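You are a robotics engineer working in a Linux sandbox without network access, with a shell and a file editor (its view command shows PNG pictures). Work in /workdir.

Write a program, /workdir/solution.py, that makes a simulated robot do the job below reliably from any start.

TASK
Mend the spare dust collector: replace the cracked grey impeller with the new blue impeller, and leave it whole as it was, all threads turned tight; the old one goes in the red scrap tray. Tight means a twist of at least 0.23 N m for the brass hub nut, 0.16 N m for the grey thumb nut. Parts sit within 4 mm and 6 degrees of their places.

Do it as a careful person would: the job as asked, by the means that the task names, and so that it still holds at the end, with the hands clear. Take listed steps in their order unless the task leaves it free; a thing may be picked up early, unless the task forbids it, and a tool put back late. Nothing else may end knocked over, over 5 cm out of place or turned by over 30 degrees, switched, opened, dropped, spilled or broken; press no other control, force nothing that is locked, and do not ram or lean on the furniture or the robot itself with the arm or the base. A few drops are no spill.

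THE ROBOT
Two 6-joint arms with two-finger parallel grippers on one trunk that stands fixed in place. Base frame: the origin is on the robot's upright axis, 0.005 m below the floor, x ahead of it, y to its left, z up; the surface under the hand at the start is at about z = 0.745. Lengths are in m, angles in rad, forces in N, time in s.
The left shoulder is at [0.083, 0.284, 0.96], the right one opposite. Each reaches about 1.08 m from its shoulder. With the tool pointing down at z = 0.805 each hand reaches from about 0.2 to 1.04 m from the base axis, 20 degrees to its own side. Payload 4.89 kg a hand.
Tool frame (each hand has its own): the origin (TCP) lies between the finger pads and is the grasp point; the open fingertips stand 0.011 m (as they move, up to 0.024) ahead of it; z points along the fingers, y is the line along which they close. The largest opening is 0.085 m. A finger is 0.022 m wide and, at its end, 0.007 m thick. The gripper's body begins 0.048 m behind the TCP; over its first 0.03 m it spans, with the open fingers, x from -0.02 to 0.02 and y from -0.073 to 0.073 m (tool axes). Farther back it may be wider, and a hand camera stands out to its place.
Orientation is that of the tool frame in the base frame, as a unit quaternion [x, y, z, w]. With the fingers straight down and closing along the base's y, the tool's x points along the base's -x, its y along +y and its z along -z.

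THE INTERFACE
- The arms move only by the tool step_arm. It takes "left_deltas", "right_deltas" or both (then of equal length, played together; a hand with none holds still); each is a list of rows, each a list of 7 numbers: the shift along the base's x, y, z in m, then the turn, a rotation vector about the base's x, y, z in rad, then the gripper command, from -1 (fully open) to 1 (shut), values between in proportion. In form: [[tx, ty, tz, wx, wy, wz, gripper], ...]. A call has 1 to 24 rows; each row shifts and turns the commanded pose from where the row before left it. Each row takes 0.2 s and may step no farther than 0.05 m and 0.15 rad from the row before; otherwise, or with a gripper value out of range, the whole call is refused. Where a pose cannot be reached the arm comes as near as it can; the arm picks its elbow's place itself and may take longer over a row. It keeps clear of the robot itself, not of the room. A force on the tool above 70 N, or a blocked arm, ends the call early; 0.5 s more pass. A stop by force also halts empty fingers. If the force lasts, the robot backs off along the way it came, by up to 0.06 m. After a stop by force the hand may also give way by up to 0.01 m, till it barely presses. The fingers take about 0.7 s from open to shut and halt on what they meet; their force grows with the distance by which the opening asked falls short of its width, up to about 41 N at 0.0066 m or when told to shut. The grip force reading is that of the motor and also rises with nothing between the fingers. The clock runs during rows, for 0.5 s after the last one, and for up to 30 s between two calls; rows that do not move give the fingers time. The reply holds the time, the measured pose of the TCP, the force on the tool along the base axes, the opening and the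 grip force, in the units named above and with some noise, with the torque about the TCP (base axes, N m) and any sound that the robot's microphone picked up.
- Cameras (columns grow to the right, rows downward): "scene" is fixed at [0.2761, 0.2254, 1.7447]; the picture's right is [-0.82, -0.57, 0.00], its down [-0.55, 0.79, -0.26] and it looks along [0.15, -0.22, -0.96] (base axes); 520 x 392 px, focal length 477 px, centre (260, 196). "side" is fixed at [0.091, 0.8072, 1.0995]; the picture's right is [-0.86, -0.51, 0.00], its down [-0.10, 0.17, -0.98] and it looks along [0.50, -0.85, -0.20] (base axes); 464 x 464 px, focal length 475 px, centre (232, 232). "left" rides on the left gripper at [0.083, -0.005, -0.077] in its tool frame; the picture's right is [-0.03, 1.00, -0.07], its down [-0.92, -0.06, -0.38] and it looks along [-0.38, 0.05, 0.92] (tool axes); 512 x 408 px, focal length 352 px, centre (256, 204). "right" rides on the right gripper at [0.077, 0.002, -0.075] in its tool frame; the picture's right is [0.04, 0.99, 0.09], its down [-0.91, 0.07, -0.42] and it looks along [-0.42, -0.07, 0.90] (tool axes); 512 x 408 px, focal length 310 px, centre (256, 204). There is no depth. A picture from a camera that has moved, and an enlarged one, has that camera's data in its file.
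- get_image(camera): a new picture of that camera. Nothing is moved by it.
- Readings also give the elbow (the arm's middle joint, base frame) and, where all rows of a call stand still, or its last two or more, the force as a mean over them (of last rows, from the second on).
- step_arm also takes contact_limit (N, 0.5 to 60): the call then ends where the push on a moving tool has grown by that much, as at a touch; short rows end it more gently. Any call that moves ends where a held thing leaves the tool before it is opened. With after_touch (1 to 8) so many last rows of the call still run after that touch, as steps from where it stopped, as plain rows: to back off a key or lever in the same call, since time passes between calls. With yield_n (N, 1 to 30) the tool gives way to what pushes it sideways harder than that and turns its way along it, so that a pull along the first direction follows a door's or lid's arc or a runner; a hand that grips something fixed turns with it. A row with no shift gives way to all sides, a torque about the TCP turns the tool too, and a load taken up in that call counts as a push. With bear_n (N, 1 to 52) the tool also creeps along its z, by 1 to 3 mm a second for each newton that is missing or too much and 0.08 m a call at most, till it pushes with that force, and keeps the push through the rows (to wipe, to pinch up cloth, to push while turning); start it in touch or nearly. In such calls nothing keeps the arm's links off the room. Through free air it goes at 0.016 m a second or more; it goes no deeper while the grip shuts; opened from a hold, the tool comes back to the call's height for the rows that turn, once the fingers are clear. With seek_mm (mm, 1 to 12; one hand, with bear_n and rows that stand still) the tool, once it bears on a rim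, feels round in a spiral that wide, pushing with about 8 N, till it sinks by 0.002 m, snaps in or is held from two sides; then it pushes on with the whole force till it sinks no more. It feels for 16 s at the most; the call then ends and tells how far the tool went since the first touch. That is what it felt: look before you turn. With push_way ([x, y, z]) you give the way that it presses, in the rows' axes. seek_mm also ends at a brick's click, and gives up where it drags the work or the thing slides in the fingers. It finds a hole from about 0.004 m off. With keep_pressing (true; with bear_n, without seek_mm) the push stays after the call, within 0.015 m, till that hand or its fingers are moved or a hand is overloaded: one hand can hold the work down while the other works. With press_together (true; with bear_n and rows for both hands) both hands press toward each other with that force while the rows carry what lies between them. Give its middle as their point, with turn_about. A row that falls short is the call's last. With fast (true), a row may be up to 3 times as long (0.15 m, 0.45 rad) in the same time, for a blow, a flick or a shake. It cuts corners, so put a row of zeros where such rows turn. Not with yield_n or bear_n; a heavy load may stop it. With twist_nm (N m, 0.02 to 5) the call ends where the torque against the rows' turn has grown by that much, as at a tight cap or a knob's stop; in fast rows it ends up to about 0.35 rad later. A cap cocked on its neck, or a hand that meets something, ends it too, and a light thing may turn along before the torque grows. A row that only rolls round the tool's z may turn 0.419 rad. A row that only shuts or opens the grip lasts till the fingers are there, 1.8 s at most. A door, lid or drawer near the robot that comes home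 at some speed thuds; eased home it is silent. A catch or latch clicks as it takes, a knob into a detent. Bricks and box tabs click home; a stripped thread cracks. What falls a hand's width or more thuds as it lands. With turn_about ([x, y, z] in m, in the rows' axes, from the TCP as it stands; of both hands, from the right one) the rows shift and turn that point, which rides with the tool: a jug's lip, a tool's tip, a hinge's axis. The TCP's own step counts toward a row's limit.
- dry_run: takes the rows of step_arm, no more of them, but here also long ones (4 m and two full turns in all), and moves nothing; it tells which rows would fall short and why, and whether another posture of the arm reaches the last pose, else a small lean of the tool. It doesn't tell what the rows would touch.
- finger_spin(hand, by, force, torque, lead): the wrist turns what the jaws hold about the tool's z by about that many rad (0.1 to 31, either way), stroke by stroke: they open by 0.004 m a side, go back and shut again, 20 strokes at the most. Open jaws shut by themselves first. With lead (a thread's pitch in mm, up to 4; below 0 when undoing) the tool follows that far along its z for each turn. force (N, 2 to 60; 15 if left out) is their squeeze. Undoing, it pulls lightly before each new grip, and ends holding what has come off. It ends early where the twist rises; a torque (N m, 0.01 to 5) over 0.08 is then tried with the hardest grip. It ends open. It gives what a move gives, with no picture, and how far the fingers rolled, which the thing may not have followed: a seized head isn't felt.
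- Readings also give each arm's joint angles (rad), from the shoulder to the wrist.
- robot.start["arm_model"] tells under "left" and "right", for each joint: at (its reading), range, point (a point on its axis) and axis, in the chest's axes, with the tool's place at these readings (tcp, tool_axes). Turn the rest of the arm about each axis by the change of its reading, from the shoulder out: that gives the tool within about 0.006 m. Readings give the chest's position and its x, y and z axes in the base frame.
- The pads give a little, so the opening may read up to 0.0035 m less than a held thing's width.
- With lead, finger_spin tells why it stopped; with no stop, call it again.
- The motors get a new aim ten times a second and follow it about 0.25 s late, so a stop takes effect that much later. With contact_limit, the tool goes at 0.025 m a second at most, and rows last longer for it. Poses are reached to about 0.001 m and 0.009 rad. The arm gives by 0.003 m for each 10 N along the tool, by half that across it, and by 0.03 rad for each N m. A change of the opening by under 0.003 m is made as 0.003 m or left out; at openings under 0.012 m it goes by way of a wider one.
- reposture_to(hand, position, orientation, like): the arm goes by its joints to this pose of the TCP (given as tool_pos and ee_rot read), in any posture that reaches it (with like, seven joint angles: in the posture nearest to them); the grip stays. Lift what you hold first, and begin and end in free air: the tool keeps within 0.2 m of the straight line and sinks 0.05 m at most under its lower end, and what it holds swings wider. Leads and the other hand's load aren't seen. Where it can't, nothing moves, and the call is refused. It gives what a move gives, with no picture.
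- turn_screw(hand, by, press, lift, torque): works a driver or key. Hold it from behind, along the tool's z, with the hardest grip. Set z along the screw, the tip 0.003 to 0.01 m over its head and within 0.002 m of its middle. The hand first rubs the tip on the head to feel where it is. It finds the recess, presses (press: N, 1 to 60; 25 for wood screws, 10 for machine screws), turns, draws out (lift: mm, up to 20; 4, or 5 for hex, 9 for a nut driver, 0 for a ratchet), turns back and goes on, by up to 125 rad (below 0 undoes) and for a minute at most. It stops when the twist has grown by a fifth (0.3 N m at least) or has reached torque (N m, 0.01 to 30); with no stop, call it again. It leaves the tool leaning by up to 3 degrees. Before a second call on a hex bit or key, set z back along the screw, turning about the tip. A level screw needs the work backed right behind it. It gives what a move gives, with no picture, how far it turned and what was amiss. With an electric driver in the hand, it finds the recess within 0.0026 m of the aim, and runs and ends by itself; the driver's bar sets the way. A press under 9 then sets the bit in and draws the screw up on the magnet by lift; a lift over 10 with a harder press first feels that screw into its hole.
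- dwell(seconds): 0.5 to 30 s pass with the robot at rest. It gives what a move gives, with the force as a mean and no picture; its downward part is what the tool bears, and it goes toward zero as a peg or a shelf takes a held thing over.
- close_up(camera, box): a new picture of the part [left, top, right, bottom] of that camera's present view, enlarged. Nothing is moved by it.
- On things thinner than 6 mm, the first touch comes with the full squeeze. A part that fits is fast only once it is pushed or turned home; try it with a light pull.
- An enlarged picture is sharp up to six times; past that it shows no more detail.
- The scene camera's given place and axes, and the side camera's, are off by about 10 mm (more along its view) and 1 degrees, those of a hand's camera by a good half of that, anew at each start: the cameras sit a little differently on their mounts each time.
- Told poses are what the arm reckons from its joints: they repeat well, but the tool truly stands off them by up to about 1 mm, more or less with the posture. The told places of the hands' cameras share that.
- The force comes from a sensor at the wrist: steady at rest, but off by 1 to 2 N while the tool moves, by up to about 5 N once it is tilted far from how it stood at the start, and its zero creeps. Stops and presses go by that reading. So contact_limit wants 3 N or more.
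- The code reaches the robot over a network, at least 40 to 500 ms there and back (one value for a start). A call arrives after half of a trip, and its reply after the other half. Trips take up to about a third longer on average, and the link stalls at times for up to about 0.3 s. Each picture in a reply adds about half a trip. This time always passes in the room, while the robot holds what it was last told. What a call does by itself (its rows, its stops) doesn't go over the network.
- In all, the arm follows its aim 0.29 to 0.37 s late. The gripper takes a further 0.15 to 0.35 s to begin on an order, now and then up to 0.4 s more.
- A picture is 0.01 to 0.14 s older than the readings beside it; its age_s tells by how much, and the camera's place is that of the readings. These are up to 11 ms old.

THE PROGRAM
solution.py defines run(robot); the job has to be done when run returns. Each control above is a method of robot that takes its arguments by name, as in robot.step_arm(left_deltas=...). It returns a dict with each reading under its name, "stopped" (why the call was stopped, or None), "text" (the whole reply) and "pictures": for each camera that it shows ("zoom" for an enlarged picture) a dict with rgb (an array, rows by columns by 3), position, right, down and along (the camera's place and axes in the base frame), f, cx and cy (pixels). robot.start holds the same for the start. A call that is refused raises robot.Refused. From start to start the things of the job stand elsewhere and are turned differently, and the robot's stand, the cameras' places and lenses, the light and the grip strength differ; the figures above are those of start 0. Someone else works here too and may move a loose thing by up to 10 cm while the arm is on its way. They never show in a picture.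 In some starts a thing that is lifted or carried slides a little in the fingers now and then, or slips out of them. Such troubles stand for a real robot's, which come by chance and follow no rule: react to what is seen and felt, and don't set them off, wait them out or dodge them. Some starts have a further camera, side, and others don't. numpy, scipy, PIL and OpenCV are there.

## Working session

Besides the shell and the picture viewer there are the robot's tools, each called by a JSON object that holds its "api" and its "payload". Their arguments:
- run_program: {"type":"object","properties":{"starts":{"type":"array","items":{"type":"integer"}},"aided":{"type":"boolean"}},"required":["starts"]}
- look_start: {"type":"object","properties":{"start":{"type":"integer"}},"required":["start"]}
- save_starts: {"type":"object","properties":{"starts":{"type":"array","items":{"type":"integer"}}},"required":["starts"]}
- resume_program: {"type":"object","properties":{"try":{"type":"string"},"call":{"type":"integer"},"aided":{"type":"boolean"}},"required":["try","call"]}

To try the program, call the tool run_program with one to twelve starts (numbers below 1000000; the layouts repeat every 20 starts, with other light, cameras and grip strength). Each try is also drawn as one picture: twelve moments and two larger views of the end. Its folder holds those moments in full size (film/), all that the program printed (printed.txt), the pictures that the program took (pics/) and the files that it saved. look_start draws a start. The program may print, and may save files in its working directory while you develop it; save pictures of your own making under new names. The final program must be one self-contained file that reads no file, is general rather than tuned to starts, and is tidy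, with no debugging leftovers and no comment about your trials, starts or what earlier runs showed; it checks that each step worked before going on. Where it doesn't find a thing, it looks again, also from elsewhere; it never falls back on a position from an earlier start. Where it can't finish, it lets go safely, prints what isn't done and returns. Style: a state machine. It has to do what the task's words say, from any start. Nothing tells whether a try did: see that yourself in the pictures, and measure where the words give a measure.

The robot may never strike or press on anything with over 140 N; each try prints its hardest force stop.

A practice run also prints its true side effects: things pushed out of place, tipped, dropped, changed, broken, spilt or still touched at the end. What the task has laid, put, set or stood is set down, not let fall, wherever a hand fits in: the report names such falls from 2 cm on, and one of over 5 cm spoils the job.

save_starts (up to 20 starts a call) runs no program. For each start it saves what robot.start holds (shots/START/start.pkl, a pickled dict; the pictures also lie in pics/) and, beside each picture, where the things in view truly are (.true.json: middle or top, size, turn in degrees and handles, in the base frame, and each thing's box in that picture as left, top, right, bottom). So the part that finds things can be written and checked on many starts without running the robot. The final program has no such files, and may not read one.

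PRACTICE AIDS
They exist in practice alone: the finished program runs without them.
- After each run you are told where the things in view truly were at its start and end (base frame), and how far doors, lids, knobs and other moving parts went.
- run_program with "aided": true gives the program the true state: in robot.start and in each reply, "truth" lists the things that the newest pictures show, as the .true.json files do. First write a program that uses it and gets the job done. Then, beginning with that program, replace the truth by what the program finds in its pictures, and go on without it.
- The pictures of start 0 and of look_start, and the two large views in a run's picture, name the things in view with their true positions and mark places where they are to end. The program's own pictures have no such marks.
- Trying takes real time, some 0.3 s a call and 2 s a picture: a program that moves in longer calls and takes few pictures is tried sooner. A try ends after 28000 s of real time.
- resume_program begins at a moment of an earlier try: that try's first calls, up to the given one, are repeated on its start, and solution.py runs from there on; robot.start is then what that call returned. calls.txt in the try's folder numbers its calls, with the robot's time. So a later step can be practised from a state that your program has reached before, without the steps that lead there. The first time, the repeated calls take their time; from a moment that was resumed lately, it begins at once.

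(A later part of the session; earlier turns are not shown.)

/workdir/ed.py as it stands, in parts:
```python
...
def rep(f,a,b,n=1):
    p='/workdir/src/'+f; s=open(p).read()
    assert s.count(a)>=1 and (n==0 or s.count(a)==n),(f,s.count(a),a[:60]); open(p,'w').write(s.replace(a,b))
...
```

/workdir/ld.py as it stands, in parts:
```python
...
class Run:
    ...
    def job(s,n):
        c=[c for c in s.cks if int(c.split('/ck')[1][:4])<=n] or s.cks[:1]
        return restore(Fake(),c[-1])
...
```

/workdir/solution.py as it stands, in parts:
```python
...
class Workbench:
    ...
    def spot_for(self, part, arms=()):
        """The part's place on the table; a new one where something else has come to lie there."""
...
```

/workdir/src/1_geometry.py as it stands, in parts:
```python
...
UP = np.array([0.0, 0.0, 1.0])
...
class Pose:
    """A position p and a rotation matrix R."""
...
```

```bash
cd /workdir && cat src/6_states.py
```

```text
# --------------------------------------------------------------------------- the job

Step = namedtuple("Step", "goal part")
TAKE_OFF, SCRAP, FIT = "take off", "scrap", "fit"


class Repair(Workbench):
    """The state machine: each state is a method that returns the next one."""

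    def __init__(self, robot):
        super().__init__(robot)
        self.steps = ([Step(TAKE_OFF, part) for part in self.covers]
                      + [Step(SCRAP, self.old_impeller), Step(FIT, self.new_impeller)]
                      + [Step(FIT, part) for part in reversed(self.covers)]
                      + [Step(SCRAP, self.old_impeller)])
        self.tries = Counter()
        self.resume = self.survey
        self.views = []
        self.place = None
        self.unit_in_doubt = False

    @property
    def step(self):
        return self.steps[0]

    @property
    def part(self):
        return self.step.part

    def run(self):
        state = self.survey
        while state:
            try:
                state = state()
            except (Setback, self.robot.Refused, ValueError, cv2.error) as trouble:
                print(f"Setback: {trouble}")
                state = self.recover
            except Hopeless as trouble:
                print(f"Giving up: {trouble}")
                state = self.retreat

    def count_try(self, what, limit):
        self.tries[self.step, what] += 1
        if self.tries[self.step, what] > limit:
            raise Hopeless(f"too many tries to {self.step.goal} the {self.part.name}")

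    # ---- getting to know the table

    def survey(self):
        """Find the unit with the scene camera, or else with a hand's camera."""
        for arm in self.arms:
            self.rest(arm)
        z = NOMINAL_TABLE_Z + self.grille.seat.p[2]
        for view in itertools.chain([self.scene_view()], self.overviews(np.array([0.6, 0.1]))):
            sighting = best_fit(self.grille, [view], candidates(self.grille, view, z), LEVEL, reach=6 * MM)
            if sighting:
                self.grille.pose = sighting.pose.at_height(z)
                self.arms.sort(key=lambda arm: flat_distance(arm.shoulder, self.grille.pose.p))
                self.rest(self.arm)
                return self.measure_unit
        raise Setback("the dust collector is nowhere to be seen")

    def measure_unit(self):
        """Calibrate the hand camera on the grille, and take the grille's height by touch."""
        arm, grille = self.arm, self.grille
        arm.grip(WIDE_OPEN)
        self.views, sightings = self.sight_all_round(grille)
        rough = calibrate(grille, self.views, sightings, 0.02)
        self.adopt_calibration(grille, rough)
        grille.scale = rough.scale
        arm.grip(0.02)
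        reach = grille.height + fingertip_reach(arm.gap)
        touch = Pose(grille.pose.apply([0, 0.015, reach]), yaw=arm.aim.yaw)
        arm.move(touch.shifted(0.045 * UP))
        arm.feel(touch.shifted(-0.045 * UP), stride=2.5 * MM)
        arm.move(arm.aim.shifted(8 * MM * UP))
        if not arm.feel(arm.aim.shifted(-0.02 * UP), stride=2 * MM):
            raise Setback("the fingers did not find the grille")
        grille.pose = grille.pose.at_height(arm.pose.p[2] - reach)
        arm.move(touch.shifted(0.08 * UP))
        result = calibrate(grille, self.views, sightings, 0.3 * MM)
        self.adopt_calibration(grille, result)
        for thing in (self.case, *self.parts):
            thing.scale = result.scale
        steel = np.array(grid((-72, 72), (-70, -40, 40, 70), GRILLE.height)) * grille.mm
        arm.gains = white_balance(self.views, grille.pose.apply(steel))
        self.case.pose = grille.pose @ grille.seat.inverse()
        for part in (*self.covers, self.old_impeller):
            part.pose = self.seat(part)
        self.table = Table(self.case.pose.p[2])
        return self.chart_table

    def chart_table(self):
        """Find the tray, the blue impeller, and a free place for each part that comes off."""
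        self.arm.grip(WIDE_OPEN)
        views, scene = list(self.overviews(self.case.pose.p)), self.scene_view()
        self.measure_tray([*views, scene])
        if not (self.recognise(self.new_impeller, *views) or self.recognise(self.new_impeller, scene)):
            raise Setback("the blue impeller is nowhere to be seen")
        for view in self.views:
            view.remount(self.arm.mount)
        self.table.chart(views + self.views, self.others())
        self.plan_spots()
        self.resume = self.inspect
        return self.inspect

    # ---- one step after the other

    def inspect(self):
        """Look at the present step's part: the step is done, or the part says what to do."""
        goal, part = self.step
        self.count_try("inspect", 14)
        self.arm.grip(part.opening)
        if self.unit_in_doubt and not (part.askew and not part.round):
            self.use(self.arms[0])
            self.search_unit()
            self.unit_in_doubt = False
        if not self.locate(part):
            self.make_way(margin=0.15)
            raise Setback(f"the {part.name} cannot be made out")
        if self.is_done():
            self.steps.pop(0)
            part.spot = None
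            if not self.steps:
                return self.retreat
            self.use(self.arms[0])
            return self.inspect
        if self.is_on_thread(part):
            self.reach_for(part)
            return self.screw_down if goal == FIT else self.loosen
        if self.hindrance(part, self.grasp(part)) and self.make_way(margin=0):
            return self.inspect
        return self.pick_up

    def is_done(self):
        goal, part = self.step
        if part.askew:
            return False
        if goal == FIT:
            return part.tight and self.is_on_thread(part) if part.torque else self.is_seated(part)
        if goal == SCRAP:
            return self.tray.covers(part.pose.p, -0.04)
        return self.bearer_at(part.pose.p) is None

    def use(self, arm):
        if arm is not self.arm:
            self.rest(self.arm)
            self.arm = arm

    def make_way(self, margin):
        """Plan to take out an impeller under which the hub nut may have fallen; tell whether there is one."""
        nut = self.hub_nut
        for impeller, goal in ((self.new_impeller, FIT), (self.old_impeller, SCRAP)):
            bearer = self.bearer_at(impeller.pose.p)
            if self.part is nut and bearer and bearer.covers(nut.pose.p, margin) and not nut.threaded:
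                self.steps[:0] = [Step(TAKE_OFF, impeller), Step(TAKE_OFF, nut), Step(goal, impeller)]
                nut.askew = True
                return True
        return False

    def pick_up(self):
        """Grip the part with an arm that can take it on, and lift it off its guide."""
        goal, part = self.step
        self.place = (self.spot_for(part) if goal == TAKE_OFF
                      else self.tray.pose if goal == SCRAP else self.seat(part))
        deliver = {TAKE_OFF: self.lay_down, SCRAP: self.scrap, FIT: self.line_up}[goal]
        able = [arm for arm in self.arms if arm.reaches((part.pose @ part.grip).p)]
        if not able:
            raise Hopeless(f"the {part.name} is out of reach")
        direct = [arm for arm in able if arm.reaches((self.place @ part.grip).p)]
        if not direct or part.askew:
            self.place, deliver = self.spot_for(part, direct[:1] or self.arms), self.lay_down
        if (direct or able)[0] is not self.arm:
            self.use((direct or able)[0])
            if not self.arm.calibrated:
                self.adopt_calibration(part, calibrate(part, *self.sight_all_round(part), 0.3 * MM))
            return self.inspect
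        rise = 0.04 if part.askew else 6 * MM + part.guided * self.case.covers(part.pose.p)
        self.reach_for(part)
        self.close_on(part)
        self.take(part)
        gripped = self.arm.aim
        if all(self.arm.feel(gripped.shifted(rise * UP), force) for force in (7, 10, 15)):
            self.arm.feel(gripped, force=7)
            self.let_go()
            raise Setback(f"the {part.name} sticks")
        self.check_grip()
        return deliver

    def lay_down(self):
        """Set the load down at the chosen place, by touch."""
        part, arm = self.load, self.arm
        self.check_grip()
        hand = self.delivery(self.place)
        self.cross(hand)
        touched = (arm.feel(hand.shifted(0.012 * UP), force=5, stride=5 * MM)
                   or arm.feel(hand.shifted(-0.012 * UP), stride=2 * MM))
        self.check_grip()
        if not touched or self.load_height() > self.place.p[2] + 9 * MM:
            self.table.bare &= self.table.distances(self.place.p) > 0.03
            part.spot = None
            raise Setback(f"the {part.name} did not come to rest where it should")
        self.let_go()
        return self.inspect

    def scrap(self):
        """See that the tray is still there, and lay the load into its middle."""
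        for _ in range(3):
            believed = self.tray.pose
            view = self.look_from(self.delivery(believed).shifted(0.11 * UP))
            if not self.recognise(self.tray, view):
                self.search(self.tray)
            elif flat_distance(believed.p, self.tray.pose.p) < 0.02 and self.arm.reaches(believed.p):
                self.place = self.tray.pose.shifted(TRAY_FLOOR * UP)
                return self.lay_down
        raise Setback("the tray is not to be found in this arm's reach")

    def line_up(self):
        """Bring the load over the unit, and measure where both of them are."""
        part = self.load
        for _ in range(3):
            believed = self.seat(part)
            hand = self.delivery(believed.at_height(self.case.top + 0.02))
            if part is self.grille:
                hand = self.pose_beside(hand, self.case.pose.R @ (0, 0.12, 0.05))
            elif part is self.guard:
                hand = self.pose_beside(hand, hand.R @ (-0.05, 0, 0.09))
            view = self.look_over(hand)
            self.locate_load(view)
            if not (self.locate_unit(view) or self.tries[self.step, "recover"]):
                break
            if flat_distance(believed.p, self.seat(part).p) < 0.02:
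                return self.insert
        raise Setback("the unit cannot be made out")

    def insert(self):
        """Lower the load onto its guide; where it catches, try again beside that place."""
        part, arm = self.load, self.arm
        end = self.seat(part).shifted(THREAD_LENGTH * bool(part.torque) * UP)
        above = self.seat(part).shifted((part.guided + 4 * MM) * UP)
        self.travel(self.delivery(above))
        for offset in MM * np.vstack([(0, 0, 0), (0, 0, 0), ring(1.5, 0, 4), ring(2.8, 0, 6)]):
            arm.settle(self.delivery(above).shifted(offset), 0.4 * MM, lever=0 if part.round else 0.075)
            if self.ease_down(end.p[2]):
                if part.torque:
                    part.pose = end
                    return self.screw_down
                if not part.round:
                    arm.wiggle()
                self.let_go()
                return self.inspect
            arm.move(arm.aim.at_height(self.delivery(above).p[2]), stride=0.01)
        raise Setback(f"the {part.name} does not go onto its seat")

    def ease_down(self, z):
        """Lower the load, wiggling it where it catches; tell whether it has come down to z."""
        arm, last = self.arm, np.inf
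        while True:
            touched = arm.feel(arm.aim.shifted((z - self.load_height() - 9 * MM) * UP), stride=2.4 * MM)
            self.check_grip()
            if not touched:
                raise Setback(f"the {self.load.name} met nothing at its seat")
            if self.load_height() < z + SEATED:
                return True
            if self.load_height() > last - 0.4 * MM:
                self.locate_load(arm.look())
                return self.load_height() < z + SEATED
            last = self.load_height()
            arm.wiggle()

    def check_grip(self):
        if not self.load.fills(self.arm.gap):
            raise Setback(f"the {self.load.name} slipped out of the fingers")

    # ---- threads

    def wind_back(self, nut, wrist):
        """Open the fingers and turn the wrist to that angle, at the height of the nut."""
        arm = self.arm
        arm.grip(nut.opening)
        arm.roll(wrist - arm.wrist(arm.aim), (nut.pose @ nut.grip).p[2] - arm.aim.p[2])
        arm.correct(0.8 * MM)

    def advance(self, nut, rise):
        """Reckon the nut to have gone so far up its thread; give its height over the seat."""
        seat_z = self.seat(nut).p[2]
        height = np.clip(nut.pose.p[2] + rise - seat_z, 0, THREAD_LENGTH)
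        nut.pose = nut.pose.at_height(seat_z + height)
        return height

    def loosen(self):
        """Turn the nut while holding the unit down, with a new grip each time, till it goes easily."""
        nut, arm = self.part, self.arm
        nut.tight, nut.tight_passes = False, 0
        for _ in range(12):
            self.wind_back(nut, -WRIST_RANGE)
            zero = arm.twist
            self.close_on(nut)
            gripped_z = arm.aim.p[2]
            arm.move(arm.aim.shifted(-PRESS * UP))
            arm.roll(0.9, -1.5 * MM, swing=0.1)
            loose = abs(arm.twist - zero) < 0.15
            arm.move(arm.aim.at_height(gripped_z))
            if loose:
                return self.unscrew
        raise Setback(f"the {nut.name} does not come loose")

    def unscrew(self):
        """Turn the nut up its thread stroke by stroke, till a light pull lifts it."""
        nut, arm = self.part, self.arm
        for _ in range(11):
            angle = WRIST_RANGE - arm.wrist(arm.aim)
            if arm.roll(angle, angle * RISE_PER_RADIAN, twist_nm=0.25):
                raise Setback(f"the {nut.name} does not turn freely")
            if self.advance(nut, angle * RISE_PER_RADIAN) > THREAD_LENGTH - 0.6 * MM:
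                self.take(nut)
                if not arm.feel(arm.aim.shifted(7 * MM * UP), stride=2 * MM):
                    self.in_hand, self.place = Pose(self.in_hand.p * UP), self.spot_for(nut)
                    return self.lay_down
                self.load = None
            self.wind_back(nut, -WRIST_RANGE)
            self.close_on(nut)
        raise Setback(f"the {nut.name} does not come off")

    def screw_down(self):
        """Turn the nut down its thread stroke by stroke, the last ones slowly, till it bears."""
        nut, arm = self.part, self.arm
        for _ in range(11):
            if not self.load:
                self.wind_back(nut, WRIST_RANGE)
                self.close_on(nut)
            self.load = None
            arm.move(arm.aim.shifted(-2 * MM * UP))
            angle = -WRIST_RANGE - arm.wrist(arm.aim)
            rise = angle * RISE_PER_RADIAN
            if self.advance(nut, rise) < 1.2 * MM:
                if arm.roll(angle, rise, swing=0.125, twist_nm=0.1):
                    return self.tighten
            elif arm.roll(angle, rise, twist_nm=0.15):
                break
        self.steps.insert(0, Step(TAKE_OFF, nut))
        raise Setback(f"the {nut.name} does not run down its thread")

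    def tighten(self):
        """Turn the nut on in small steps, holding the unit down, till the twist is well over tight.

        Weak fingers slip round before that; then it has to peak over tight in three passes.
        """
        nut, arm = self.part, self.arm
        self.count_try("tighten", 14)
        self.advance(nut, -THREAD_LENGTH)
        self.wind_back(nut, min(arm.wrist(arm.aim) + 1.5, WRIST_RANGE))
        zero = arm.twist
        self.close_on(nut)
        arm.move(arm.aim.shifted(-PRESS * UP))
        twists = []
        while len(twists) < 18 and sum(twists[-5:-1]) / 4 < nut.torque + 0.1:
            arm.roll(-0.06, -0.1 * MM)
            twists.append(arm.twist - zero)
        held, peak = (np.convolve(twists, np.ones(n) / n, "valid").max() for n in (4, 2))
        nut.tight_passes += peak > nut.torque + 0.01
        nut.tight = nut.tight_passes >= 3 or (held > nut.torque + 0.07 and twists[-1] > nut.torque / 2)
        arm.move(arm.aim.at_height(arm.pose.p[2] + MM))
        arm.grip(nut.opening)
        return self.inspect if nut.tight else self.tighten if nut.tight_passes else self.screw_down

    # ---- endings

    def recover(self):
        """Get the hand free and look afresh; a part that is still held is laid on the table first."""
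        self.count_try("recover", 7)
        arm, part = self.arm, self.part
        arm.aim = arm.pose
        if self.load and not part.fills(arm.gap):
            self.let_go()
            part.askew = True
        elif not self.load:
            part.askew |= self.resume == self.inspect and self.tries[self.step, "recover"] > 1
            if arm.opening == SHUT:
                arm.grip(min(max(arm.gap + 0.008, part.opening), WIDE_OPEN))
        if not arm.back_off() and self.load:
            self.let_go()
            arm.back_off()
        self.unit_in_doubt = True
        if self.load:
            self.place = self.spot_for(part)
            return self.lay_down
        return self.resume

    def retreat(self):
        """Lower a part that is still held until it rests, let go, and take the hand out of the way."""
        try:
            if self.load:
                self.arm.feel(self.arm.aim.at_height(self.table.z + 0.02))
            if self.arm.opening == SHUT:
                self.arm.grip(self.part.opening)
            self.rest(self.arm)
        except (Setback, self.robot.Refused) as trouble:
            print(f"The hand could not withdraw: {trouble}")
        return self.report

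    def report(self):
        for goal, part in dict.fromkeys(self.steps):
            print(f"Not done: {goal} the {part.name}")
        if not self.steps:
            print("The dust collector is mended.")


def run(robot):
    Repair(robot).run()
```

```bash
cd /workdir && cat src/1_geometry.py
```

```text
"""Replace the impeller of the spare dust collector.

The unit is taken apart from the top (thumb nuts, grille, filter, guard, hub nut,
impeller), the parts are laid on free table, the cracked impeller goes into the
tray, and the unit is built up again with the blue one.  Parts are located by
fitting their outlines to pictures; the hand camera is calibrated on the unit.
"""
import itertools
from collections import Counter, namedtuple

import cv2
import numpy as np
from scipy import fft, ndimage, optimize
from scipy.spatial.transform import Rotation

MM = 0.001
UP = np.array([0.0, 0.0, 1.0])
NOMINAL_TABLE_Z = 0.745
OVERVIEW = 0.38
LOOSE_THINGS_HEIGHT = 0.12
TRAY_FLOOR = 0.004
THREAD_LENGTH = 0.0063
RISE_PER_RADIAN = 0.001 / (2 * np.pi)
PRESS = 0.005
SEATED = 0.0018
EDGE_GRIP = 0.02
TOPPLE = 0.72
MAKESHIFTS = ((0.25, 0), (0, 4), (0.5, 0), (0.25, 4), (0.75, -3))


class Setback(Exception):
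    """An action did not work; the part is looked for and the step is tried again."""


class Hopeless(Exception):
    """The job cannot be finished."""


# --------------------------------------------------------------------------- geometry

def turn(vector):
    return Rotation.from_rotvec(vector).as_matrix()


def turn_vector(matrix):
    return Rotation.from_matrix(matrix).as_rotvec()


def wrap(angle, period=2 * np.pi):
    return (angle + period / 2) % period - period / 2


def unit(vectors):
    return vectors / (np.linalg.norm(vectors, axis=-1, keepdims=True) + 1e-12)


class Pose:
    """A position p and a rotation matrix R."""

    def __init__(self, p=(0, 0, 0), R=None, yaw=0.0):
        self.p = np.array(p, float)
        self.R = turn(yaw * UP) if R is None else R

    def __matmul__(self, other):
        return Pose(self.apply(other.p), self.R @ other.R)

    def apply(self, points):
        return np.asarray(points) @ self.R.T + self.p

    def inverse(self):
        return Pose(-self.p @ self.R, self.R.T)

    def shifted(self, shift):
        return Pose(self.p + shift, self.R)

    def at_height(self, z):
        return Pose([*self.p[:2], z], self.R)

    def levelled(self):
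        return Pose(self.p, yaw=self.yaw)

    def angle_to(self, other):
        return np.linalg.norm(turn_vector(other.R @ self.R.T))

    @property
    def yaw(self):
        return np.arctan2(self.R[1, 0] - self.R[0, 1], self.R[0, 0] + self.R[1, 1])

    @property
    def tilt(self):
        return np.arccos(np.clip(self.R[2, 2], -1, 1))


def flat_distance(a, b):
    return float(np.hypot(a[0] - b[0], a[1] - b[1]))


# --------------------------------------------------------------------------- part models

class Shape:
    """A part's form in mm at nominal size, with its origin amid its underside.

    ledges: (start, end, drop), a top edge with a wall that deep on its right side
    circles: (x, y, z, radius)
    cylinders: (x, y, bottom, top, radius), which both show and hide edges
    boxes: (low corner, high corner), which only hide edges
    paint: for each colour, points that show it
    folds: the order of its symmetry about z, 0 for a round part
    """

    def __init__(self, height=0, radius=0, folds=1, ledges=(), circles=(), cylinders=(),
                 boxes=(), paint=None):
        self.height, self.radius, self.folds = height, radius, folds
        self.ledges = [(np.array(a, float), np.array(b, float), drop) for a, b, drop in ledges]
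        self.circles = list(circles) + [(x, y, z, r) for x, y, *ends, r in cylinders for z in ends]
        self.cylinders = cylinders
        self.boxes = np.array(boxes, float)
        self.paint = {name: np.array(points, float) for name, points in (paint or {}).items()}

    def outline(self, eye, pixel):
        """Points and tangents of the edges seen from eye, where a pixel is so many mm."""
        spacing = float(np.clip(4 * pixel, 0.5, 5))
        lines, points, tangents = [], [], []
        for a, b, drop in self.ledges:
            outward = unit(np.array([b[1] - a[1], a[0] - b[0], 0]))
            wall = drop * (outward @ (eye - a)) / max(eye[2] - a[2] + drop, 1) / pixel
            if wall < 0.8:
                lines.append((a, b))
            elif wall > 3.5:
                lines += [(a, b), (a - drop * UP, b - drop * UP)]
            elif pixel > 1.2:
                lines.append((a - drop * UP / 2, b - drop * UP / 2))
        for x, y, bottom, top, r in self.cylinders:
            away = flat_distance(eye, (x, y))
            if away > 1.5 * r:
                for sign in (-1, 1):
                    angle = np.arctan2(eye[1] - y, eye[0] - x) + sign * np.arccos(r / away)
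                    foot = np.array([x + r * np.cos(angle), y + r * np.sin(angle), 0])
                    lines.append((foot + bottom * UP, foot + top * UP))
        for a, b in lines:
            sight = unit(eye - a)
            seen_length = np.linalg.norm(b - a - sight * (sight @ (b - a)))
            count = max(1, round(seen_length / spacing))
            points.append(a + np.outer((np.arange(count) + 0.5) / count, b - a))
            tangents.append(np.tile(unit(b - a), (count, 1)))
        for x, y, z, r in self.circles:
            spokes = ring(1, 0, max(12, round(2 * np.pi * r / spacing)))
            points.append(r * spokes + (x, y, z))
            tangents.append(spokes[:, [1, 0, 2]] * (-1, 1, 0))
        return np.vstack(points), np.vstack(tangents)

    def hides(self, points, eye, skin=0.25):
        """Tell for each point whether the line to eye passes through the part."""
        ray = eye - points
        ray[np.abs(ray) < 1e-6] = 1e-6
        hidden = np.zeros(len(points), bool)
        for low, high in self.boxes:
            a, b = (low + skin - points) / ray, (high - skin - points) / ray
            hidden |= (np.minimum(a, b).max(1).clip(0, None)
                       < np.maximum(a, b).min(1).clip(None, 1))
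        for x, y, bottom, top, r in self.cylinders:
            offset = points[:, :2] - (x, y)
            speed = (ray[:, :2] ** 2).sum(1)
            middle = -(offset * ray[:, :2]).sum(1) / speed
            half = np.sqrt((middle ** 2 - ((offset ** 2).sum(1) - (r - skin) ** 2) / speed)
                           .clip(0, None))
            a = (bottom + skin - points[:, 2]) / ray[:, 2]
            b = (top - skin - points[:, 2]) / ray[:, 2]
            hidden |= (np.maximum(np.minimum(a, b), middle - half).clip(0, None)
                       < np.minimum(np.maximum(a, b), middle + half).clip(None, 1))
        return hidden


def ring(radius, z, count):
    angles = np.arange(count) * 2 * np.pi / count
    return np.stack([radius * np.cos(angles), radius * np.sin(angles), np.full(count, z)], 1)


def grid(xs, ys, z):
    return [(x, y, z) for x in xs for y in ys]


def block(x0, x1, y0, y1, z, drop):
    """The four top edges of a block."""
    corners = [(x0, y0, z), (x1, y0, z), (x1, y1, z), (x0, y1, z)]
    return [(corners[i - 1], corners[i], drop) for i in range(4)]


def pit(x0, x1, y0, y1, z, drop):
    """The four top edges of an opening."""
    return [(b, a, drop) for a, b, _ in block(x0, x1, y0, y1, z, drop)]


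def bar(x0, x1, half_length, z, drop):
    """The two long top edges of a bar that runs along y."""
    return block(x0, x1, -half_length, half_length, z, drop)[::2]


def frame(outer, inner_x, inner_y, bottom, top):
    """The four solid sides of a square frame."""
    return [((-outer, -outer, bottom), (-inner_x, outer, top)),
            ((inner_x, -outer, bottom), (outer, outer, top)),
            ((-outer, -outer, bottom), (outer, -inner_y, top)),
            ((-outer, inner_y, bottom), (outer, outer, top))]


def nut_shape(height, colour):
    return Shape(height, 11.3, 0, cylinders=[(0, 0, 0.8, height - 0.7, 10.8)],
                 circles=2 * [(0, 0, 0, 2.7), (0, 0, height, 2.7)],
                 paint={colour: np.vstack([ring(6.5, 0, 12), ring(6.5, height, 12),
                                           ring(11, height / 2, 8)])})


def impeller_shape(colour):
    corners = [(17.5, -8.5), (46, -17.3), (54.1, -2.4), (52.4, 4.8), (48.2, 17.1), (17.5, 8.3)]
    blade = np.array([(x, y, 7.9 + 0.23 * y) for x, y in corners])
    blades = [blade @ turn(k * 2 * np.pi / 5 * UP).T for k in range(5)]
    return Shape(20.8, 55, 5, cylinders=[(0, 0, 8, 20.8, 15.9)], circles=[(0, 0, 20.8, 2.85)],
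                 ledges=[(a, b, 0) for edge in blades for a, b in zip(edge, edge[1:])],
                 paint={colour: np.vstack([ring(13, 20.8, 8), ring(38, 8, 5), ring(47, 8, 5)])})


HALF = 84.5
STUD_X, STUD_TOP, SHAFT_TOP = 73.2, 104.0, 52.0
PAD_Y = -51.6

CASE = Shape(
    STUD_TOP, 120, 2,
    ledges=(block(-83.9, 83.9, -84.2, 84.2, 64.5, 0) + pit(-65.7, 65.7, -70, 70, 64.1, 0)),
    boxes=(frame(83.9, 65.7, 70, 0, 64.1)
           + [((x - 2.5, -2.5, 64), (x + 2.5, 2.5, STUD_TOP)) for x in (-STUD_X, STUD_X)]),
    paint={"light": grid((-75, 75), (-70, -40, 40, 70), 65) + grid((-40, 0, 40), (-77, 77), 65)})
GUARD = Shape(
    8.4, 120, 2,
    ledges=(block(-84.4, 84.4, -84.4, 84.4, 8, 8) + pit(-60, 60, -60.2, 60.2, 7.7, 7.7)[1::2]
            + bar(-4.8, 4.8, 58, 7, 7)),
    circles=[(x, 0, 8.2, 3.5) for x in (-STUD_X, STUD_X)],
    boxes=(frame(84.35, 61.8, 60.2, 0, 7.8) + [((-4.7, -61, 0), (4.7, 61, 7.8))]
           + [((x - 1.9, -61, 3), (x + 1.9, 61, 8.9)) for x in (-51, -38.6, -26, 26, 38.6, 51)]),
    paint={"dark": grid((-76, 76), (-70, -40, 40, 70), 8.4) + grid((-40, 0, 40), (-76, 76), 8.4)
           + grid((0,), (-45, -15, 15, 45), 8.4)})
FILTER = Shape(
    17, 88, 2,
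    ledges=(block(-62, 62, -62, 62, 16.6, 15) + pit(-58.2, 58.2, -58.2, 58.2, 16.6, 0)
            + bar(-4.5, 4.5, 56, 16.6, 14) + bar(-22.6, 22.6, 56, 16.6, 0)),
    boxes=frame(62, 22.7, 58.3, 0, 16.8) + [((-62, -62, 0), (62, 62, 3))],
    paint={"green": grid((-60.2, 0, 60.2), (-45, -15, 15, 45), 17)
           + grid((-40, -12, 12, 40), (-60.2, 60.2), 17)})
GRILLE = Shape(
    20, 120, 1,
    ledges=(block(-HALF, HALF, -HALF, HALF, 20, 20)
            + [((-58, -30, 20), (-58, 66, 20), 0), ((58, 66, 20), (58, -30, 20), 0)]
            + [ledge for y in (63.75, 33.75, 3.75, -18.75)
               for ledge in pit(-40, 40, y, y + 3.1, 20, 3)[1::2]]),
    circles=[(x, 0, 20, 3.2) for x in (-STUD_X, STUD_X)],
    boxes=[((-HALF, -HALF, 0), (HALF, HALF, 20)), ((-52, PAD_Y - 16, 19), (52, PAD_Y + 16, 39))],
    paint={"pink": grid((-40, -20, 0, 20, 40), (PAD_Y - 6, PAD_Y + 6), 39)})
MOTOR = Shape(cylinders=[(0, 0, 0, 23, 17), (0, 0, 0, SHAFT_TOP, 2.7)])
THUMB_NUT = nut_shape(12.2, "grey")
HUB_NUT = nut_shape(11.3, "brass")
OLD_IMPELLER = impeller_shape("grey")
NEW_IMPELLER = impeller_shape("blue")
TRAY = Shape(
    30, 110, 4,
    ledges=(bar(-79, 79, 68, 30, 0) + block(-68, 68, -79, 79, 30, 0)[1::2]),
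    boxes=frame(83, 76, 76, 0, 30) + [((-79, -79, 0), (79, 79, 4))],
    paint={"red": grid((-62, 62), (-62, -30, 30, 62), 15)})


def fingertip_reach(gap):
    """How far the fingertips stand ahead of the TCP at this opening."""
    return float(np.interp(gap, (0.022, 0.03, 0.045, 0.06, 0.085),
                           (0.024, 0.0234, 0.0216, 0.0187, 0.0107)))


def finger_shape(gap):
    """The two fingers as solids in the tool frame."""
    inner, tip = gap / 2 / MM - 0.8, fingertip_reach(gap) / MM + 1
    links = [(12.5, 9, tip - 42, tip), (9, 16, tip - 50, tip - 3), (16, 50, tip - 85, tip - 37)]
    return Shape(boxes=[((-x, y, z0), (x, y + thick, z1))
                        for x, thick, z0, z1 in links for y in (inner, -inner - thick)])


def hand_underside(gap):
    """Points on what faces down on the closing fingers, their links, the gripper's body and its camera."""
    inner = gap / 2 / MM
    faces = [(11, inner - 5, inner + 7.5, -23.5), (13.5, inner, inner + 14, 3),
             (13.5, inner, inner + 23, 14), (13.5, inner, inner + 32, 22), (20, 0, inner + 13, 17),
             (10, 0, inner + 41, 40), (10, 0, inner + 50, 60), (32, 0, 42, 63)]
    gripper = [grid(np.linspace(-half, half, 5), side * np.linspace(near, far, 4), z)
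               for half, near, far, z in faces for side in (-1, 1)]
    return MM * np.vstack([*gripper, grid(range(-110, -40, 10), range(-40, 50, 10), 50)])


class Thing:
    """A shape of a certain size, where it is believed to be, and whether it may lie askew."""

    def __init__(self, name, shape, pose=None, scale=1.03):
        self.name, self.shape, self.pose, self.scale = name, shape, pose, scale
        self.askew = False

    @property
    def mm(self):
        return self.scale * MM

    @property
    def height(self):
        return self.shape.height * self.mm

    @property
    def radius(self):
        return self.shape.radius * self.mm

    @property
    def full_height(self):
        return max([self.shape.height, *(high[2] for _, high in self.shape.boxes)]) * self.mm

    @property
    def top(self):
        return self.pose.p[2] + self.full_height + self.radius * np.sin(self.pose.tilt)

    def hides(self, points, eye, skin=0.25):
        local = self.pose.inverse()
        return self.shape.hides(local.apply(points) / self.mm, local.apply(eye) / self.mm, skin)

    def screen(self):
        """What hides other things: for an impeller, the whole disc that its blades sweep."""
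        if len(self.shape.boxes) or not self.shape.folds:
            return self
        disc = Shape(cylinders=[*self.shape.cylinders, (0, 0, 6, 10, self.shape.radius)])
        return Thing(self.name, disc, self.pose, self.scale)

    def covers(self, points, margin=0.0):
        """Tell for each point whether it lies within margin of the thing, seen from above."""
        local = np.abs(self.pose.levelled().inverse().apply(points)[..., :2])
        if len(self.shape.boxes):
            return local.max(-1) < self.radius / np.sqrt(2) + margin
        return np.linalg.norm(local, axis=-1) < self.radius + margin

    def nearest_twin(self, pose, yaw):
        """Of the poses in which the thing looks the same, the one turned most like yaw."""
        folds = self.shape.folds
        rest = wrap(pose.yaw - yaw, 2 * np.pi / folds) if folds else 0.0
        return pose @ Pose(yaw=yaw + rest - pose.yaw)


class Part(Thing):
    """A part that comes out of the unit.  Lengths are in mm at nominal size.

    seat: x and z of its place in the case
    guide: the height at which the stud, shaft or rib that guides it ends
    grip: y and z of the fingertips on it, and the hand's yaw against it
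    width, slack: its width there, and how much wider the fingers open
    torque: for a nut, the twist that counts as tight
    """

    def __init__(self, name, shape, seat, guide, grip, width, slack, torque=0.0):
        super().__init__(name, shape)
        self.seat_at, self.guide, self.grip_at = seat, guide, grip
        self.width, self.slack, self.torque = width, slack, torque
        self.round = not len(shape.boxes)
        self.spot, self.tight, self.tight_passes = None, False, 0

    @property
    def seat(self):
        return Pose(self.mm * np.array([self.seat_at[0], 0, self.seat_at[1]]))

    @property
    def guided(self):
        """How far above its seat the part meets its guide."""
        return (self.guide - self.seat_at[1]) * self.mm

    @property
    def grip(self):
        y, z, yaw = self.grip_at
        return Pose([0, y * self.mm, z * self.mm + fingertip_reach(self.width * self.mm)], yaw=yaw)

    @property
    def opening(self):
        return self.width * self.mm + self.slack * MM

    @property
    def turns(self):
        """Turns of the hand about its own axis that give an equal grip."""
        count = (self.shape.folds or 24) if self.round else 2
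        return [Pose(yaw=2 * np.pi * k / count) for k in range(count)]

    @property
    def underside(self):
        if self.round:
            return np.vstack([ring(self.radius * share, 0, 16) for share in (0.5, 1)])
        steps = np.linspace(-1, 1, 7) * self.radius / np.sqrt(2)
        return np.array(grid(steps, steps, 0))

    @property
    def on_edge(self):
        return bool(self.torque) and self.pose.tilt > 0.9

    def grasps(self):
        """The poses of the hand that grip the part where it is."""
        if self.on_edge:
            x, y, _ = self.pose.R[:, 2]
            point = self.pose.apply(self.height / 2 * UP) + EDGE_GRIP * UP
            return [Pose(point, yaw=np.arctan2(y, x) + half) for half in (0, np.pi)]
        return [self.pose @ self.grip @ turned for turned in self.turns]

    def makeshift_grasps(self, lean, aside):
        """Grasps for a tight place: the hand leans about its fingertips, which stand so many mm aside."""
        tip = Pose(fingertip_reach(self.width * self.mm) * UP)
        rise = (8 + aside) * np.sin(lean) * MM * UP
        return [hand @ tip.inverse() @ Pose(rise, turn([0, side * lean, 0])) @ tip.shifted((side * aside * MM, 0, 0))
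                for hand in self.grasps() for side in (-1, 1)]

    def fills(self, gap):
        return -4.5 * MM < gap - self.width * self.mm < 1.8 * MM
```

```bash
cd /workdir && cat src/dev.py && cat src/3_arm.py && cat ed.py build.sh
```

```text
# ---- dev harness
import sys, pickle, time, traceback, os
np.set_printoptions(precision=4, suppress=True, linewidth=200)
INJECT = {}
class Spy:
    def __init__(s, r):
        s.r = r; s.Refused = r.Refused; s.start = r.start; s.n = 0; s.t = 0; s.truth = {}; s.state = ''
        rng = np.random.default_rng(int(r.start['pictures']['scene']['rgb'].sum()) if 'scene' in r.start.get('pictures', {}) else 0)
        s.plan = {(g, p): rng.uniform(0.03, 0.33) for g in ('take off', 'scrap', 'fit') for p in ('first thumb nut', 'second thumb nut', 'grille', 'filter', 'fan guard', 'hub nut', 'cracked impeller', 'blue impeller') if rng.random() < INJECT.get(p, INJECT.get('', 0))}
    def __getattr__(s, name):
        if name.startswith('__'): raise AttributeError(name)
        def call(**kw):
            s.n += 1
            try:
                key = s.job.steps and (s.job.step.goal, s.job.part.name) if s.__dict__.get('job') else None
                hk = [k for k in kw if 'deltas' in k]
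                cut = None
                if INJECT and hk and len(kw) == 1 and s.job.load and s.plan.get(key, 9) < 9 and s.state in ('lay_down', 'line_up', 'scrap'):
                    rows = np.array(kw[hk[0]]); run_ = np.linalg.norm(rows[:, :3], axis=1).cumsum()
                    if run_[-1] > s.plan[key] or (run_[-1] > .08 and np.abs(rows[:, :2]).sum() > .08):
                        cut = min(int(np.searchsorted(run_, s.plan[key])), len(rows) - 1); s.plan[key] = 9
                    else: s.plan[key] -= run_[-1]
                if cut is not None:
                    rows = rows[:cut + 1]; rows[max(cut - 1, 0):, 6] = 1 - 2 * (s.job.load.opening) / WIDE_OPEN
                    s.r.step_arm(**{hk[0]: rows.tolist() + 4 * [[0] * 6 + [rows[-1, 6]]]})
                    o = dict(s.r.step_arm(**{hk[0]: [[0] * 6 + [1]]})); o['stopped'] = 'INJECTED DROP %s %s' % key
                else: o = getattr(s.r, name)(**kw)
            except s.r.Refused as e:
                print('  #%d REFUSED' % s.n, name, e); raise
            s.t = o.get('t', s.t)
            if o.get('pictures'):
                for c, p in o['pictures'].items():
                    q = dict(p); q['rgb'] = cv2.imencode('.png', p['rgb'])[1]; q['truth'] = o.get('truth')
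                    pickle.dump(q, open('p%04d.pkl' % s.n, 'wb')); p['n'] = s.n
                    print('  #%d pic %s' % (s.n, c))
                for t in o.get('truth') or []:
                    if 'centre' in t and any(k in t['name'] for k in ('case', 'nut', 'grille', 'filter', 'guard', 'impeller', 'tray')) and 'goal' not in t['name']:
                        key = (t['name'], tuple(t['centre']), t['yaw'], t['tilt'])
                        if key not in s.truth: s.truth[key] = 1; print('      T', t['name'], t['centre'], t['yaw'], t['tilt'], t['foot_top_z'])
            else:
                h = 'right' if 'right_deltas' in kw else 'left'
                rows = np.array(kw.get(h + '_deltas', [[0] * 7]))
                ex = ' | '.join(l for l in o['text'].split('\n') if not l.startswith(('left_', 'right_', 'chest', 't:')) and 'joints allow' not in l)
                R = Pose(R=Rotation.from_quat(o[h + '_ee_rot']).as_matrix() @ DOWN)
                print('  #%d %.0f %s %s n%d d%s w%.2f' % (s.n, s.t, name[:4], h[0], len(rows), (rows[:, :3].sum(0) * 1e3).round(1).tolist(), rows[:, 5].sum()), {k: v for k, v in kw.items() if 'deltas' not in k} or '',
                      o[h + '_tool_pos'], 'y%.1f t%.1f' % (np.degrees(R.yaw), np.degrees(R.tilt)), 'F', o[h + '_ft_force'], 'T', o[h + '_ft_torque'], 'g', o[h + '_finger_gap'], o[h + '_gripper_force'], ex[:230])
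            return o
        return call
_fit, _view = fit, View.__init__
def _vinit(self, picture, *a):
    _view(self, picture, *a); self.n = picture.get('n')
View.__init__ = _vinit
def fit(thing, views, start, spread=LYING, others=(), reach=3 * MM):
    s = _fit(thing, views, start, spread, others, reach)
    who = sys._getframe(1).f_code.co_name
    if s.score > 0.45 or who not in ('<listcomp>',):
        if not any(f.name == 'rough_fit' for f in traceback.extract_stack(limit=5)):
            print('    fit', thing.name, '#%s' % views[0].n, 'dof%d' % (spread > 0).sum(), s.pose.p, 'yaw %.1f tilt %.1f sc %.3f sup %.2f paint %.2f share %.2f' % (np.degrees(s.pose.yaw), np.degrees(s.pose.tilt), s.scale, s.support, s.paint, s.share), 'moved', ((s.pose.p - start.p) * 1e3).round(1))
    return s
class _P(pickle.Pickler):
    def persistent_id(self, o):
        if isinstance(o, Spy): return 'robot'
        for k, v in globals().items():
            if v is o and isinstance(o, (Shape, type)) and getattr(o, '__module__', __name__) == __name__: return k
class _U(pickle.Unpickler):
    def persistent_load(self, k): return self.robot if k == 'robot' else globals()[k]
def _wrap_state(name):
    f = getattr(Repair, name)
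    def g(self):
        r = self.robot; r.state = name
        print('STATE', name, '%s %s' % (self.step.goal, self.part.name) if self.steps else '', 't=%.0f call=%d cpu=%.0f' % (r.t, r.n, time.process_time()))
        if name not in ('survey', 'measure_unit', 'chart_table') and self.case.pose is not None and not getattr(r, 'offline', 0) == 1:
            d = {k: v for k, v in self.__dict__.items() if k not in ('views', 'resume')}
            d['table'] = (self.table.z, self.table.bare, self.table.clutter.astype(np.float16))
            with open('ck%04d_%s.pkl' % (r.n, name), 'wb') as fh: _P(fh).dump(d)
        return f(self)
    g.__name__ = name; setattr(Repair, name, g)
for _n, _f in list(vars(Repair).items()):
    if _n in 'survey measure_unit chart_table inspect pick_up lay_down scrap line_up insert loosen unscrew screw_down tighten recover retreat give_up final_check right_up'.split(): _wrap_state(_n)
def restore(robot, path):
    job = Repair.__new__(Repair); fresh = Repair(robot); job.__dict__.update(fresh.__dict__)
    u = _U(open(path, 'rb')); u.robot = robot; d = u.load()
    z, bare, clutter = d.pop('table'); job.__dict__.update(d); job.table = Table(z); job.table.bare = bare; job.table.clutter = clutter.astype(float)
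    job.resume = job.inspect
    for p in job.parts: p.__dict__.setdefault('tight_passes', 0)
    return job
_tighten = Repair.tighten
def _tg(self):
    n0 = self.robot.n; r = _tighten(self); sys.stdout.flush()
    T = [float(l.split(' T [')[1].split(']')[0].split(',')[2]) for l in open('log.txt') if l.startswith('  #') and ' T [' in l and int(l.split()[0][1:]) > n0 and ' w-0.06' in l]
    print('TIGHT', self.part.name, self.part.tight, ' '.join('%d' % (100 * t) for t in T))
    return r
Repair.tighten = _tg
AWKWARD = 1
if AWKWARD:
    _left = {('take off', 'first thumb nut'): 1, ('take off', 'second thumb nut'): 1, ('take off', 'hub nut'): 1, ('fit', 'hub nut'): 2}
    def _awk(name):
        f = getattr(Repair, name)
        def g(self):
            key = (self.step.goal, self.part.name)
            if _left.get(key) and self.in_hand.tilt < 0.1:
                _left[key] -= 1; rng = np.random.default_rng()
                inside = key[1] == 'hub nut' and (rng.random() < 0.4 or (key[0] == 'fit' and not _left[key]))
                q = turn(rng.integers(4) * np.pi / 2 * UP) @ ([rng.uniform(.015, .05), rng.uniform(-.035, .035), 0] if inside else [rng.uniform(.102, .118), rng.uniform(-.08, .08), 0])
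                p = self.case.pose.apply(q)
                if key[0] == 'fit' and not inside and rng.random() < 0.6: p = self.tray.pose.apply(q * 0.5)
                self.cross(Pose(p + 0.13 * UP)); print('AWKWARD', key, (q * 1e3).round())
                self.arm.feel(self.arm.aim.at_height(self.table.z + 0.11))
                self.arm.grip(self.load.opening); self.arm.grip(SHUT)
                raise Setback('the AWKWARD DROP of %s %s' % key)
            return f(self)
        g.__name__ = name; setattr(Repair, name, g)
    _awk('lay_down'); _awk('line_up')
    _init = Repair.__init__
    def _short(self, robot): _init(self, robot); del self.steps[9:]
    Repair.__init__ = _short
RESUME = None
def run(robot):
    out = sys.stdout; sys.stdout = open('log.txt', 'w', buffering=1); spy = Spy(robot)
    try:
        if RESUME:
            import base64, zlib
            open('resume.pkl', 'wb').write(zlib.decompress(base64.b64decode(RESUME[2])))
            if 'left_tool_pos' not in spy.start: spy.start = robot.dwell(seconds=0.5)
            job = restore(spy, 'resume.pkl'); spy.n = RESUME[0]; job.survey = getattr(job, RESUME[1])
        else: job = Repair(spy)
        spy.job = job; job.run()
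    except Exception: traceback.print_exc(file=sys.stdout); print('CRASH')
    sys.stdout.flush(); sys.stdout = out
    for l in open('log.txt'):
        if l.startswith(('Setback', 'Giving', 'CRASH', 'The ')): print(l.replace('Setback: the left arm was stopped: ', '').replace('Setback: the ', '')[:80].rstrip())
# --------------------------------------------------------------------------- arm

DOWN = np.diag([-1.0, 1.0, -1.0])
WIDE_OPEN, SHUT = 0.085, 0.0
ROWS_PER_CALL = 24
WRIST_RANGE = 2.9
HAND_LENGTH = 0.26
TOUCH, OVERLOAD = 3.0, 32.0

HAND_OUTLINE = MM * np.array(
    grid((-12, 12), (-25, 0, 25), -24) + grid((-20, 20), (-65, -40, 40, 65), 20)
    + grid((-110, -80, -50), (-40, 0, 40), 50) + list(ring(60, 110, 10)))
NO_CARGO = np.zeros((0, 3))


class Arm:
    """One arm with its gripper and camera.

    Its poses have their origin at the TCP and z up along the hand; the fingers close
    along y and the camera sits toward -x.
    """

    def __init__(self, robot, side):
        self.robot, self.side = robot, side
        self.sign = 1 if side == "left" else -1
        self.shoulder = np.array([0.06, 0.42 * self.sign])
        self.reply = robot.start
        self.aim, self.opening = self.pose, WIDE_OPEN
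        self.mount, self.gains, self.calibrated = np.zeros(6), 1.0, False

    def read(self, name):
        return np.array(self.reply[f"{self.side}_{name}"])

    @property
    def pose(self):
        axes = Rotation.from_quat(self.read("ee_rot")).as_matrix()
        return Pose(self.read("tool_pos"), axes @ DOWN)

    @property
    def gap(self):
        return float(self.read("finger_gap"))

    @property
    def twist(self):
        """The torque with which the hand turns its load clockwise."""
        return float(self.read("ft_torque")[2])

    def reaches(self, point, margin=0.0):
        """Tell whether the hand gets there, pointing down, without meeting trunk or other arm."""
        x, y = point[:2] - self.shoulder
        return (0.22 + 3.5 * margin < np.hypot(x, y) < 0.91 - margin
                and np.arctan2(-self.sign * y, x) < 1.2 - 4 * margin)

    def reaches_easily(self, point):
        return self.reaches(point, margin=0.025)

    def within_reach(self, point):
        way = point[:2] - self.shoulder
        return np.array([*self.shoulder + unit(way) * np.clip(np.hypot(*way), 0.28, 0.86), point[2]])

    def heading(self, point):
        x, y = point[:2] - self.shoulder
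        return np.arctan2(y, x) + self.sign * np.arcsin(min(1, 0.135 / np.hypot(x, y)))

    def wrist(self, pose):
        return wrap(pose.yaw - self.heading(pose.p))

    def with_wrist(self, point, angle):
        return Pose(point, yaw=self.heading(point) + angle)

    def outline(self, pose, cargo=NO_CARGO):
        """Points on the underside of the hand, of what it carries, and of the wrist's housing."""
        housing = MM * (np.vstack([ring(60, 0, 8), 0 * UP]) + (-100, -127 * self.sign, 0))
        return np.vstack([pose.apply(HAND_OUTLINE), pose.apply(cargo),
                          self.with_wrist(pose.apply(0.18 * UP), 0).apply(housing)])

    def path(self, start, goal, stride=0.045, swing=0.14):
        """Poses from start to goal, turning the way that the wrist's range allows."""
        spin = self.wrist(goal) + self.heading(goal.p) - self.wrist(start) - self.heading(start.p)
        tip = turn_vector(goal.R @ (turn(spin * UP) @ start.R).T)
        count = int(np.ceil(max(1, np.linalg.norm(goal.p - start.p) / stride,
                                (abs(spin) + np.linalg.norm(tip)) / swing)))
        return [Pose(start.p + t * (goal.p - start.p), turn(t * tip) @ turn(t * spin * UP) @ start.R)
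                for t in np.linspace(0, 1, count + 1)]

    def row(self, shift=(0, 0, 0), rotation=(0, 0, 0)):
        return [float(value) for value in (*shift, *rotation, 1 - 2 * self.opening / WIDE_OPEN)]

    def play(self, rows, **limits):
        """Send the rows; tell whether something stopped them."""
        for first in range(0, len(rows), ROWS_PER_CALL):
            batch = rows[first:first + ROWS_PER_CALL]
            self.reply = self.robot.step_arm(**{f"{self.side}_deltas": batch}, **limits)
            if self.reply["stopped"] or "out of reach" in self.reply["text"]:
                self.aim = self.pose
                return bool(self.reply["stopped"])
            for row in batch:
                self.aim = Pose(self.aim.p + row[:3], turn(row[3:6]) @ self.aim.R)
        return False

    def glide(self, goal, stride, pause=0, **limits):
        poses = self.path(self.aim, goal, stride)
        rows = [self.row(b.p - a.p, turn_vector(b.R @ a.R.T)) for a, b in zip(poses, poses[1:])]
        return self.play(rows + pause * [self.row()], **limits)

    def move(self, goal, stride=0.045, pause=0):
        if self.glide(goal, stride, pause):
            raise Setback(f"the {self.side} arm was stopped: {self.reply['stopped']}")
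        if np.linalg.norm(self.read("ft_force")) > OVERLOAD:
            raise Setback(f"the {self.side} hand bears on something")

    def feel(self, goal, force=TOUCH, stride=4 * MM, pause=0):
        """Go slowly toward goal; tell whether the hand met something."""
        start, way = self.pose.p, goal.p - self.aim.p
        met = (self.glide(goal, stride, pause, contact_limit=force)
               or (start + way - self.pose.p) @ unit(way) > 3.5 * MM)
        if met:
            self.aim = self.pose
        return met

    def back_off(self):
        """Draw the hand back along its axis; tell whether it came free."""
        for _ in range(8):
            pressing = self.read("ft_force")[2] > 5
            if not self.feel(self.aim @ Pose(0.04 * UP), force=6):
                self.aim = self.pose
                return True
            if not pressing:
                break
        return False

    def wiggle(self):
        """Press down lightly and circle; then follow the hand to where it has slid."""
        start = self.pose.p
        circle = np.vstack([0 * UP, ring(0.8, -1.5, 5), ring(1.3, -2.2, 7), -2.2 * UP]) * MM
        self.play([self.row(shift) for shift in np.diff(circle, axis=0)])
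        self.move(self.aim.shifted(self.pose.p - start - circle[-1]))

    def settle(self, goal, tolerance=0.3 * MM, lever=0.0):
        self.move(goal)
        self.correct(tolerance, lever)

    def correct(self, tolerance, lever=0.0):
        """Nudge the hand until points within lever of the TCP stand where they are meant to."""
        goal = self.aim
        for leniency in np.linspace(1, 2, 7):
            shift, tip = self.pose.p - goal.p, turn_vector(self.pose.R @ goal.R.T)
            aside = np.hypot(*shift[:2]) + lever * abs(tip[2]) / 2
            if max(aside / tolerance, abs(shift[2]) / (0.8 * MM)) < leniency:
                return
            self.aim = Pose(goal.p + 0.7 * shift, turn(0.7 * tip) @ goal.R)
            self.move(goal)

    def grip(self, opening):
        if opening != self.opening:
            self.opening = opening
            self.play([self.row()])

    def roll(self, angle, rise=0.0, swing=0.41, pause=0, **limits):
        """Turn about the hand's own axis; tell whether something stopped it."""
        count = max(1, int(np.ceil(abs(angle) / swing)))
        row = self.row(rise / count * UP, angle / count * self.aim.R[:, 2])
        return self.play(count * [row] + pause * [self.row()], **limits)

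    def roll_to(self, wrist):
        angle = wrist - self.wrist(self.aim)
        if abs(angle) > 0.3 and self.roll(angle):
            raise Setback(f"the {self.side} wrist was stopped: {self.reply['stopped']}")

    def look(self):
        picture = self.robot.get_image(camera=self.side)["pictures"][self.side]
        view = View(picture, self.mount, self.gains)
        view.blockers = [Thing("fingers", finger_shape(self.gap), self.pose @ Pose(R=DOWN), 1.0)]
        return viewimport re
def rep(f,a,b,n=1):
    p='/workdir/src/'+f; s=open(p).read()
    assert s.count(a)>=1 and (n==0 or s.count(a)==n),(f,s.count(a),a[:60]); open(p,'w').write(s.replace(a,b))
def setdef(f,name,new):
    """replace a def (method or function) by new text"""
    p='/workdir/src/'+f; s=open(p).read()
    m=re.search(r'^( *)def %s\(.*?(?=\n+(?:\1 {0,0}\S|\S)|\Z)'%name,s,re.S|re.M); assert m,name
    open(p,'w').write(s[:m.start()]+new.strip('\n')+s[m.end():] if new else s[:m.start()].rstrip('\n')+s[m.end():])
#!/bin/bash
cd /workdir
python3 - <<'P'
import glob
open('sol.py','w').write('\n\n\n'.join(open(f).read().strip('\n') for f in sorted(glob.glob('src/[1-9]_*.py')))+'\n')
P
cp sol.py solution.py
if [ "$1" = dev ]; then cat src/dev.py >> solution.py; fi
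python3 -m py_compile solution.py
```

```bash
cd /workdir && cat > e10.py <<'E'
from ed import *
rep('1_geometry.py', """        self.spot, self.tight, self.tight_passes = None, False, 0
""", """        self.spot, self.threaded = None, bool(torque)
        self.tight, self.tight_passes = False, 0
""")
rep('6_states.py', """                    self.in_hand, self.place = Pose(self.in_hand.p * UP), self.spot_for(nut)
""", """                    nut.threaded = False
                    self.in_hand, self.place = Pose(self.in_hand.p * UP), self.spot_for(nut)
""")
rep('6_states.py', """        nut, arm = self.part, self.arm
        for _ in range(11):
            if not self.load:
""", """        nut, arm = self.part, self.arm
        nut.threaded = True
        for _ in range(11):
            if not self.load:
""")
rep('dev.py', "for p in job.parts: p.__dict__.setdefault('tight_passes', 0)", "for p in job.parts: p.__dict__.setdefault('tight_passes', 0); p.__dict__.setdefault('threaded', False)")
E
python3 e10.py && ./build.sh && cp v/solution_018.py solution.py && cat t28.py | head -40 && timeout 500 python3 t28.py 2>&1 | tail -30
```

```text
from ld import *
for d in ['124','128','127','129','132','133','135']:
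    r=Run('017_start'+d); j=r.job(99999); p=j.part
    hem=j.is_hemmed_in(p); p.askew|=hem
    out=[]
    for rm in (0,1):
        if rm:
            for i in (j.old_impeller,j.new_impeller): i.pose=Pose([2,2,.7])
        t=time.time(); h=j.grasp(p)
        out.append('yaw %.0f lean %.0f hind %d (%.1fs)'%(np.degrees(h.yaw),np.degrees(np.arcsin((p.pose.inverse()@h).R[2,0])),j.hindrance(p,h),time.time()-t))
    print(d,p.name,hem,out)
124 hub nut True ['yaw 99 lean -29 hind 1 (0.4s)', 'yaw 99 lean -29 hind 1 (0.3s)']
128 first thumb nut True ['yaw 3 lean 14 hind 0 (0.5s)', 'yaw 3 lean 14 hind 0 (0.5s)']
127 hub nut True ['yaw -1 lean -29 hind 23 (0.4s)', 'yaw -1 lean -43 hind 5 (0.4s)']
129 hub nut True ['yaw -146 lean -14 hind 38 (0.4s)', 'yaw -131 lean -43 hind 20 (0.4s)']
132 hub nut True ['yaw -0 lean 0 hind 24 (0.4s)', 'yaw 30 lean -29 hind 0 (0.3s)']
133 hub nut True ['yaw 19 lean 0 hind 9 (0.4s)', 'yaw 4 lean 14 hind 0 (0.4s)']
135 filter False ['yaw -66 lean 14 hind 0 (0.0s)', 'yaw -66 lean 14 hind 0 (0.0s)']
```

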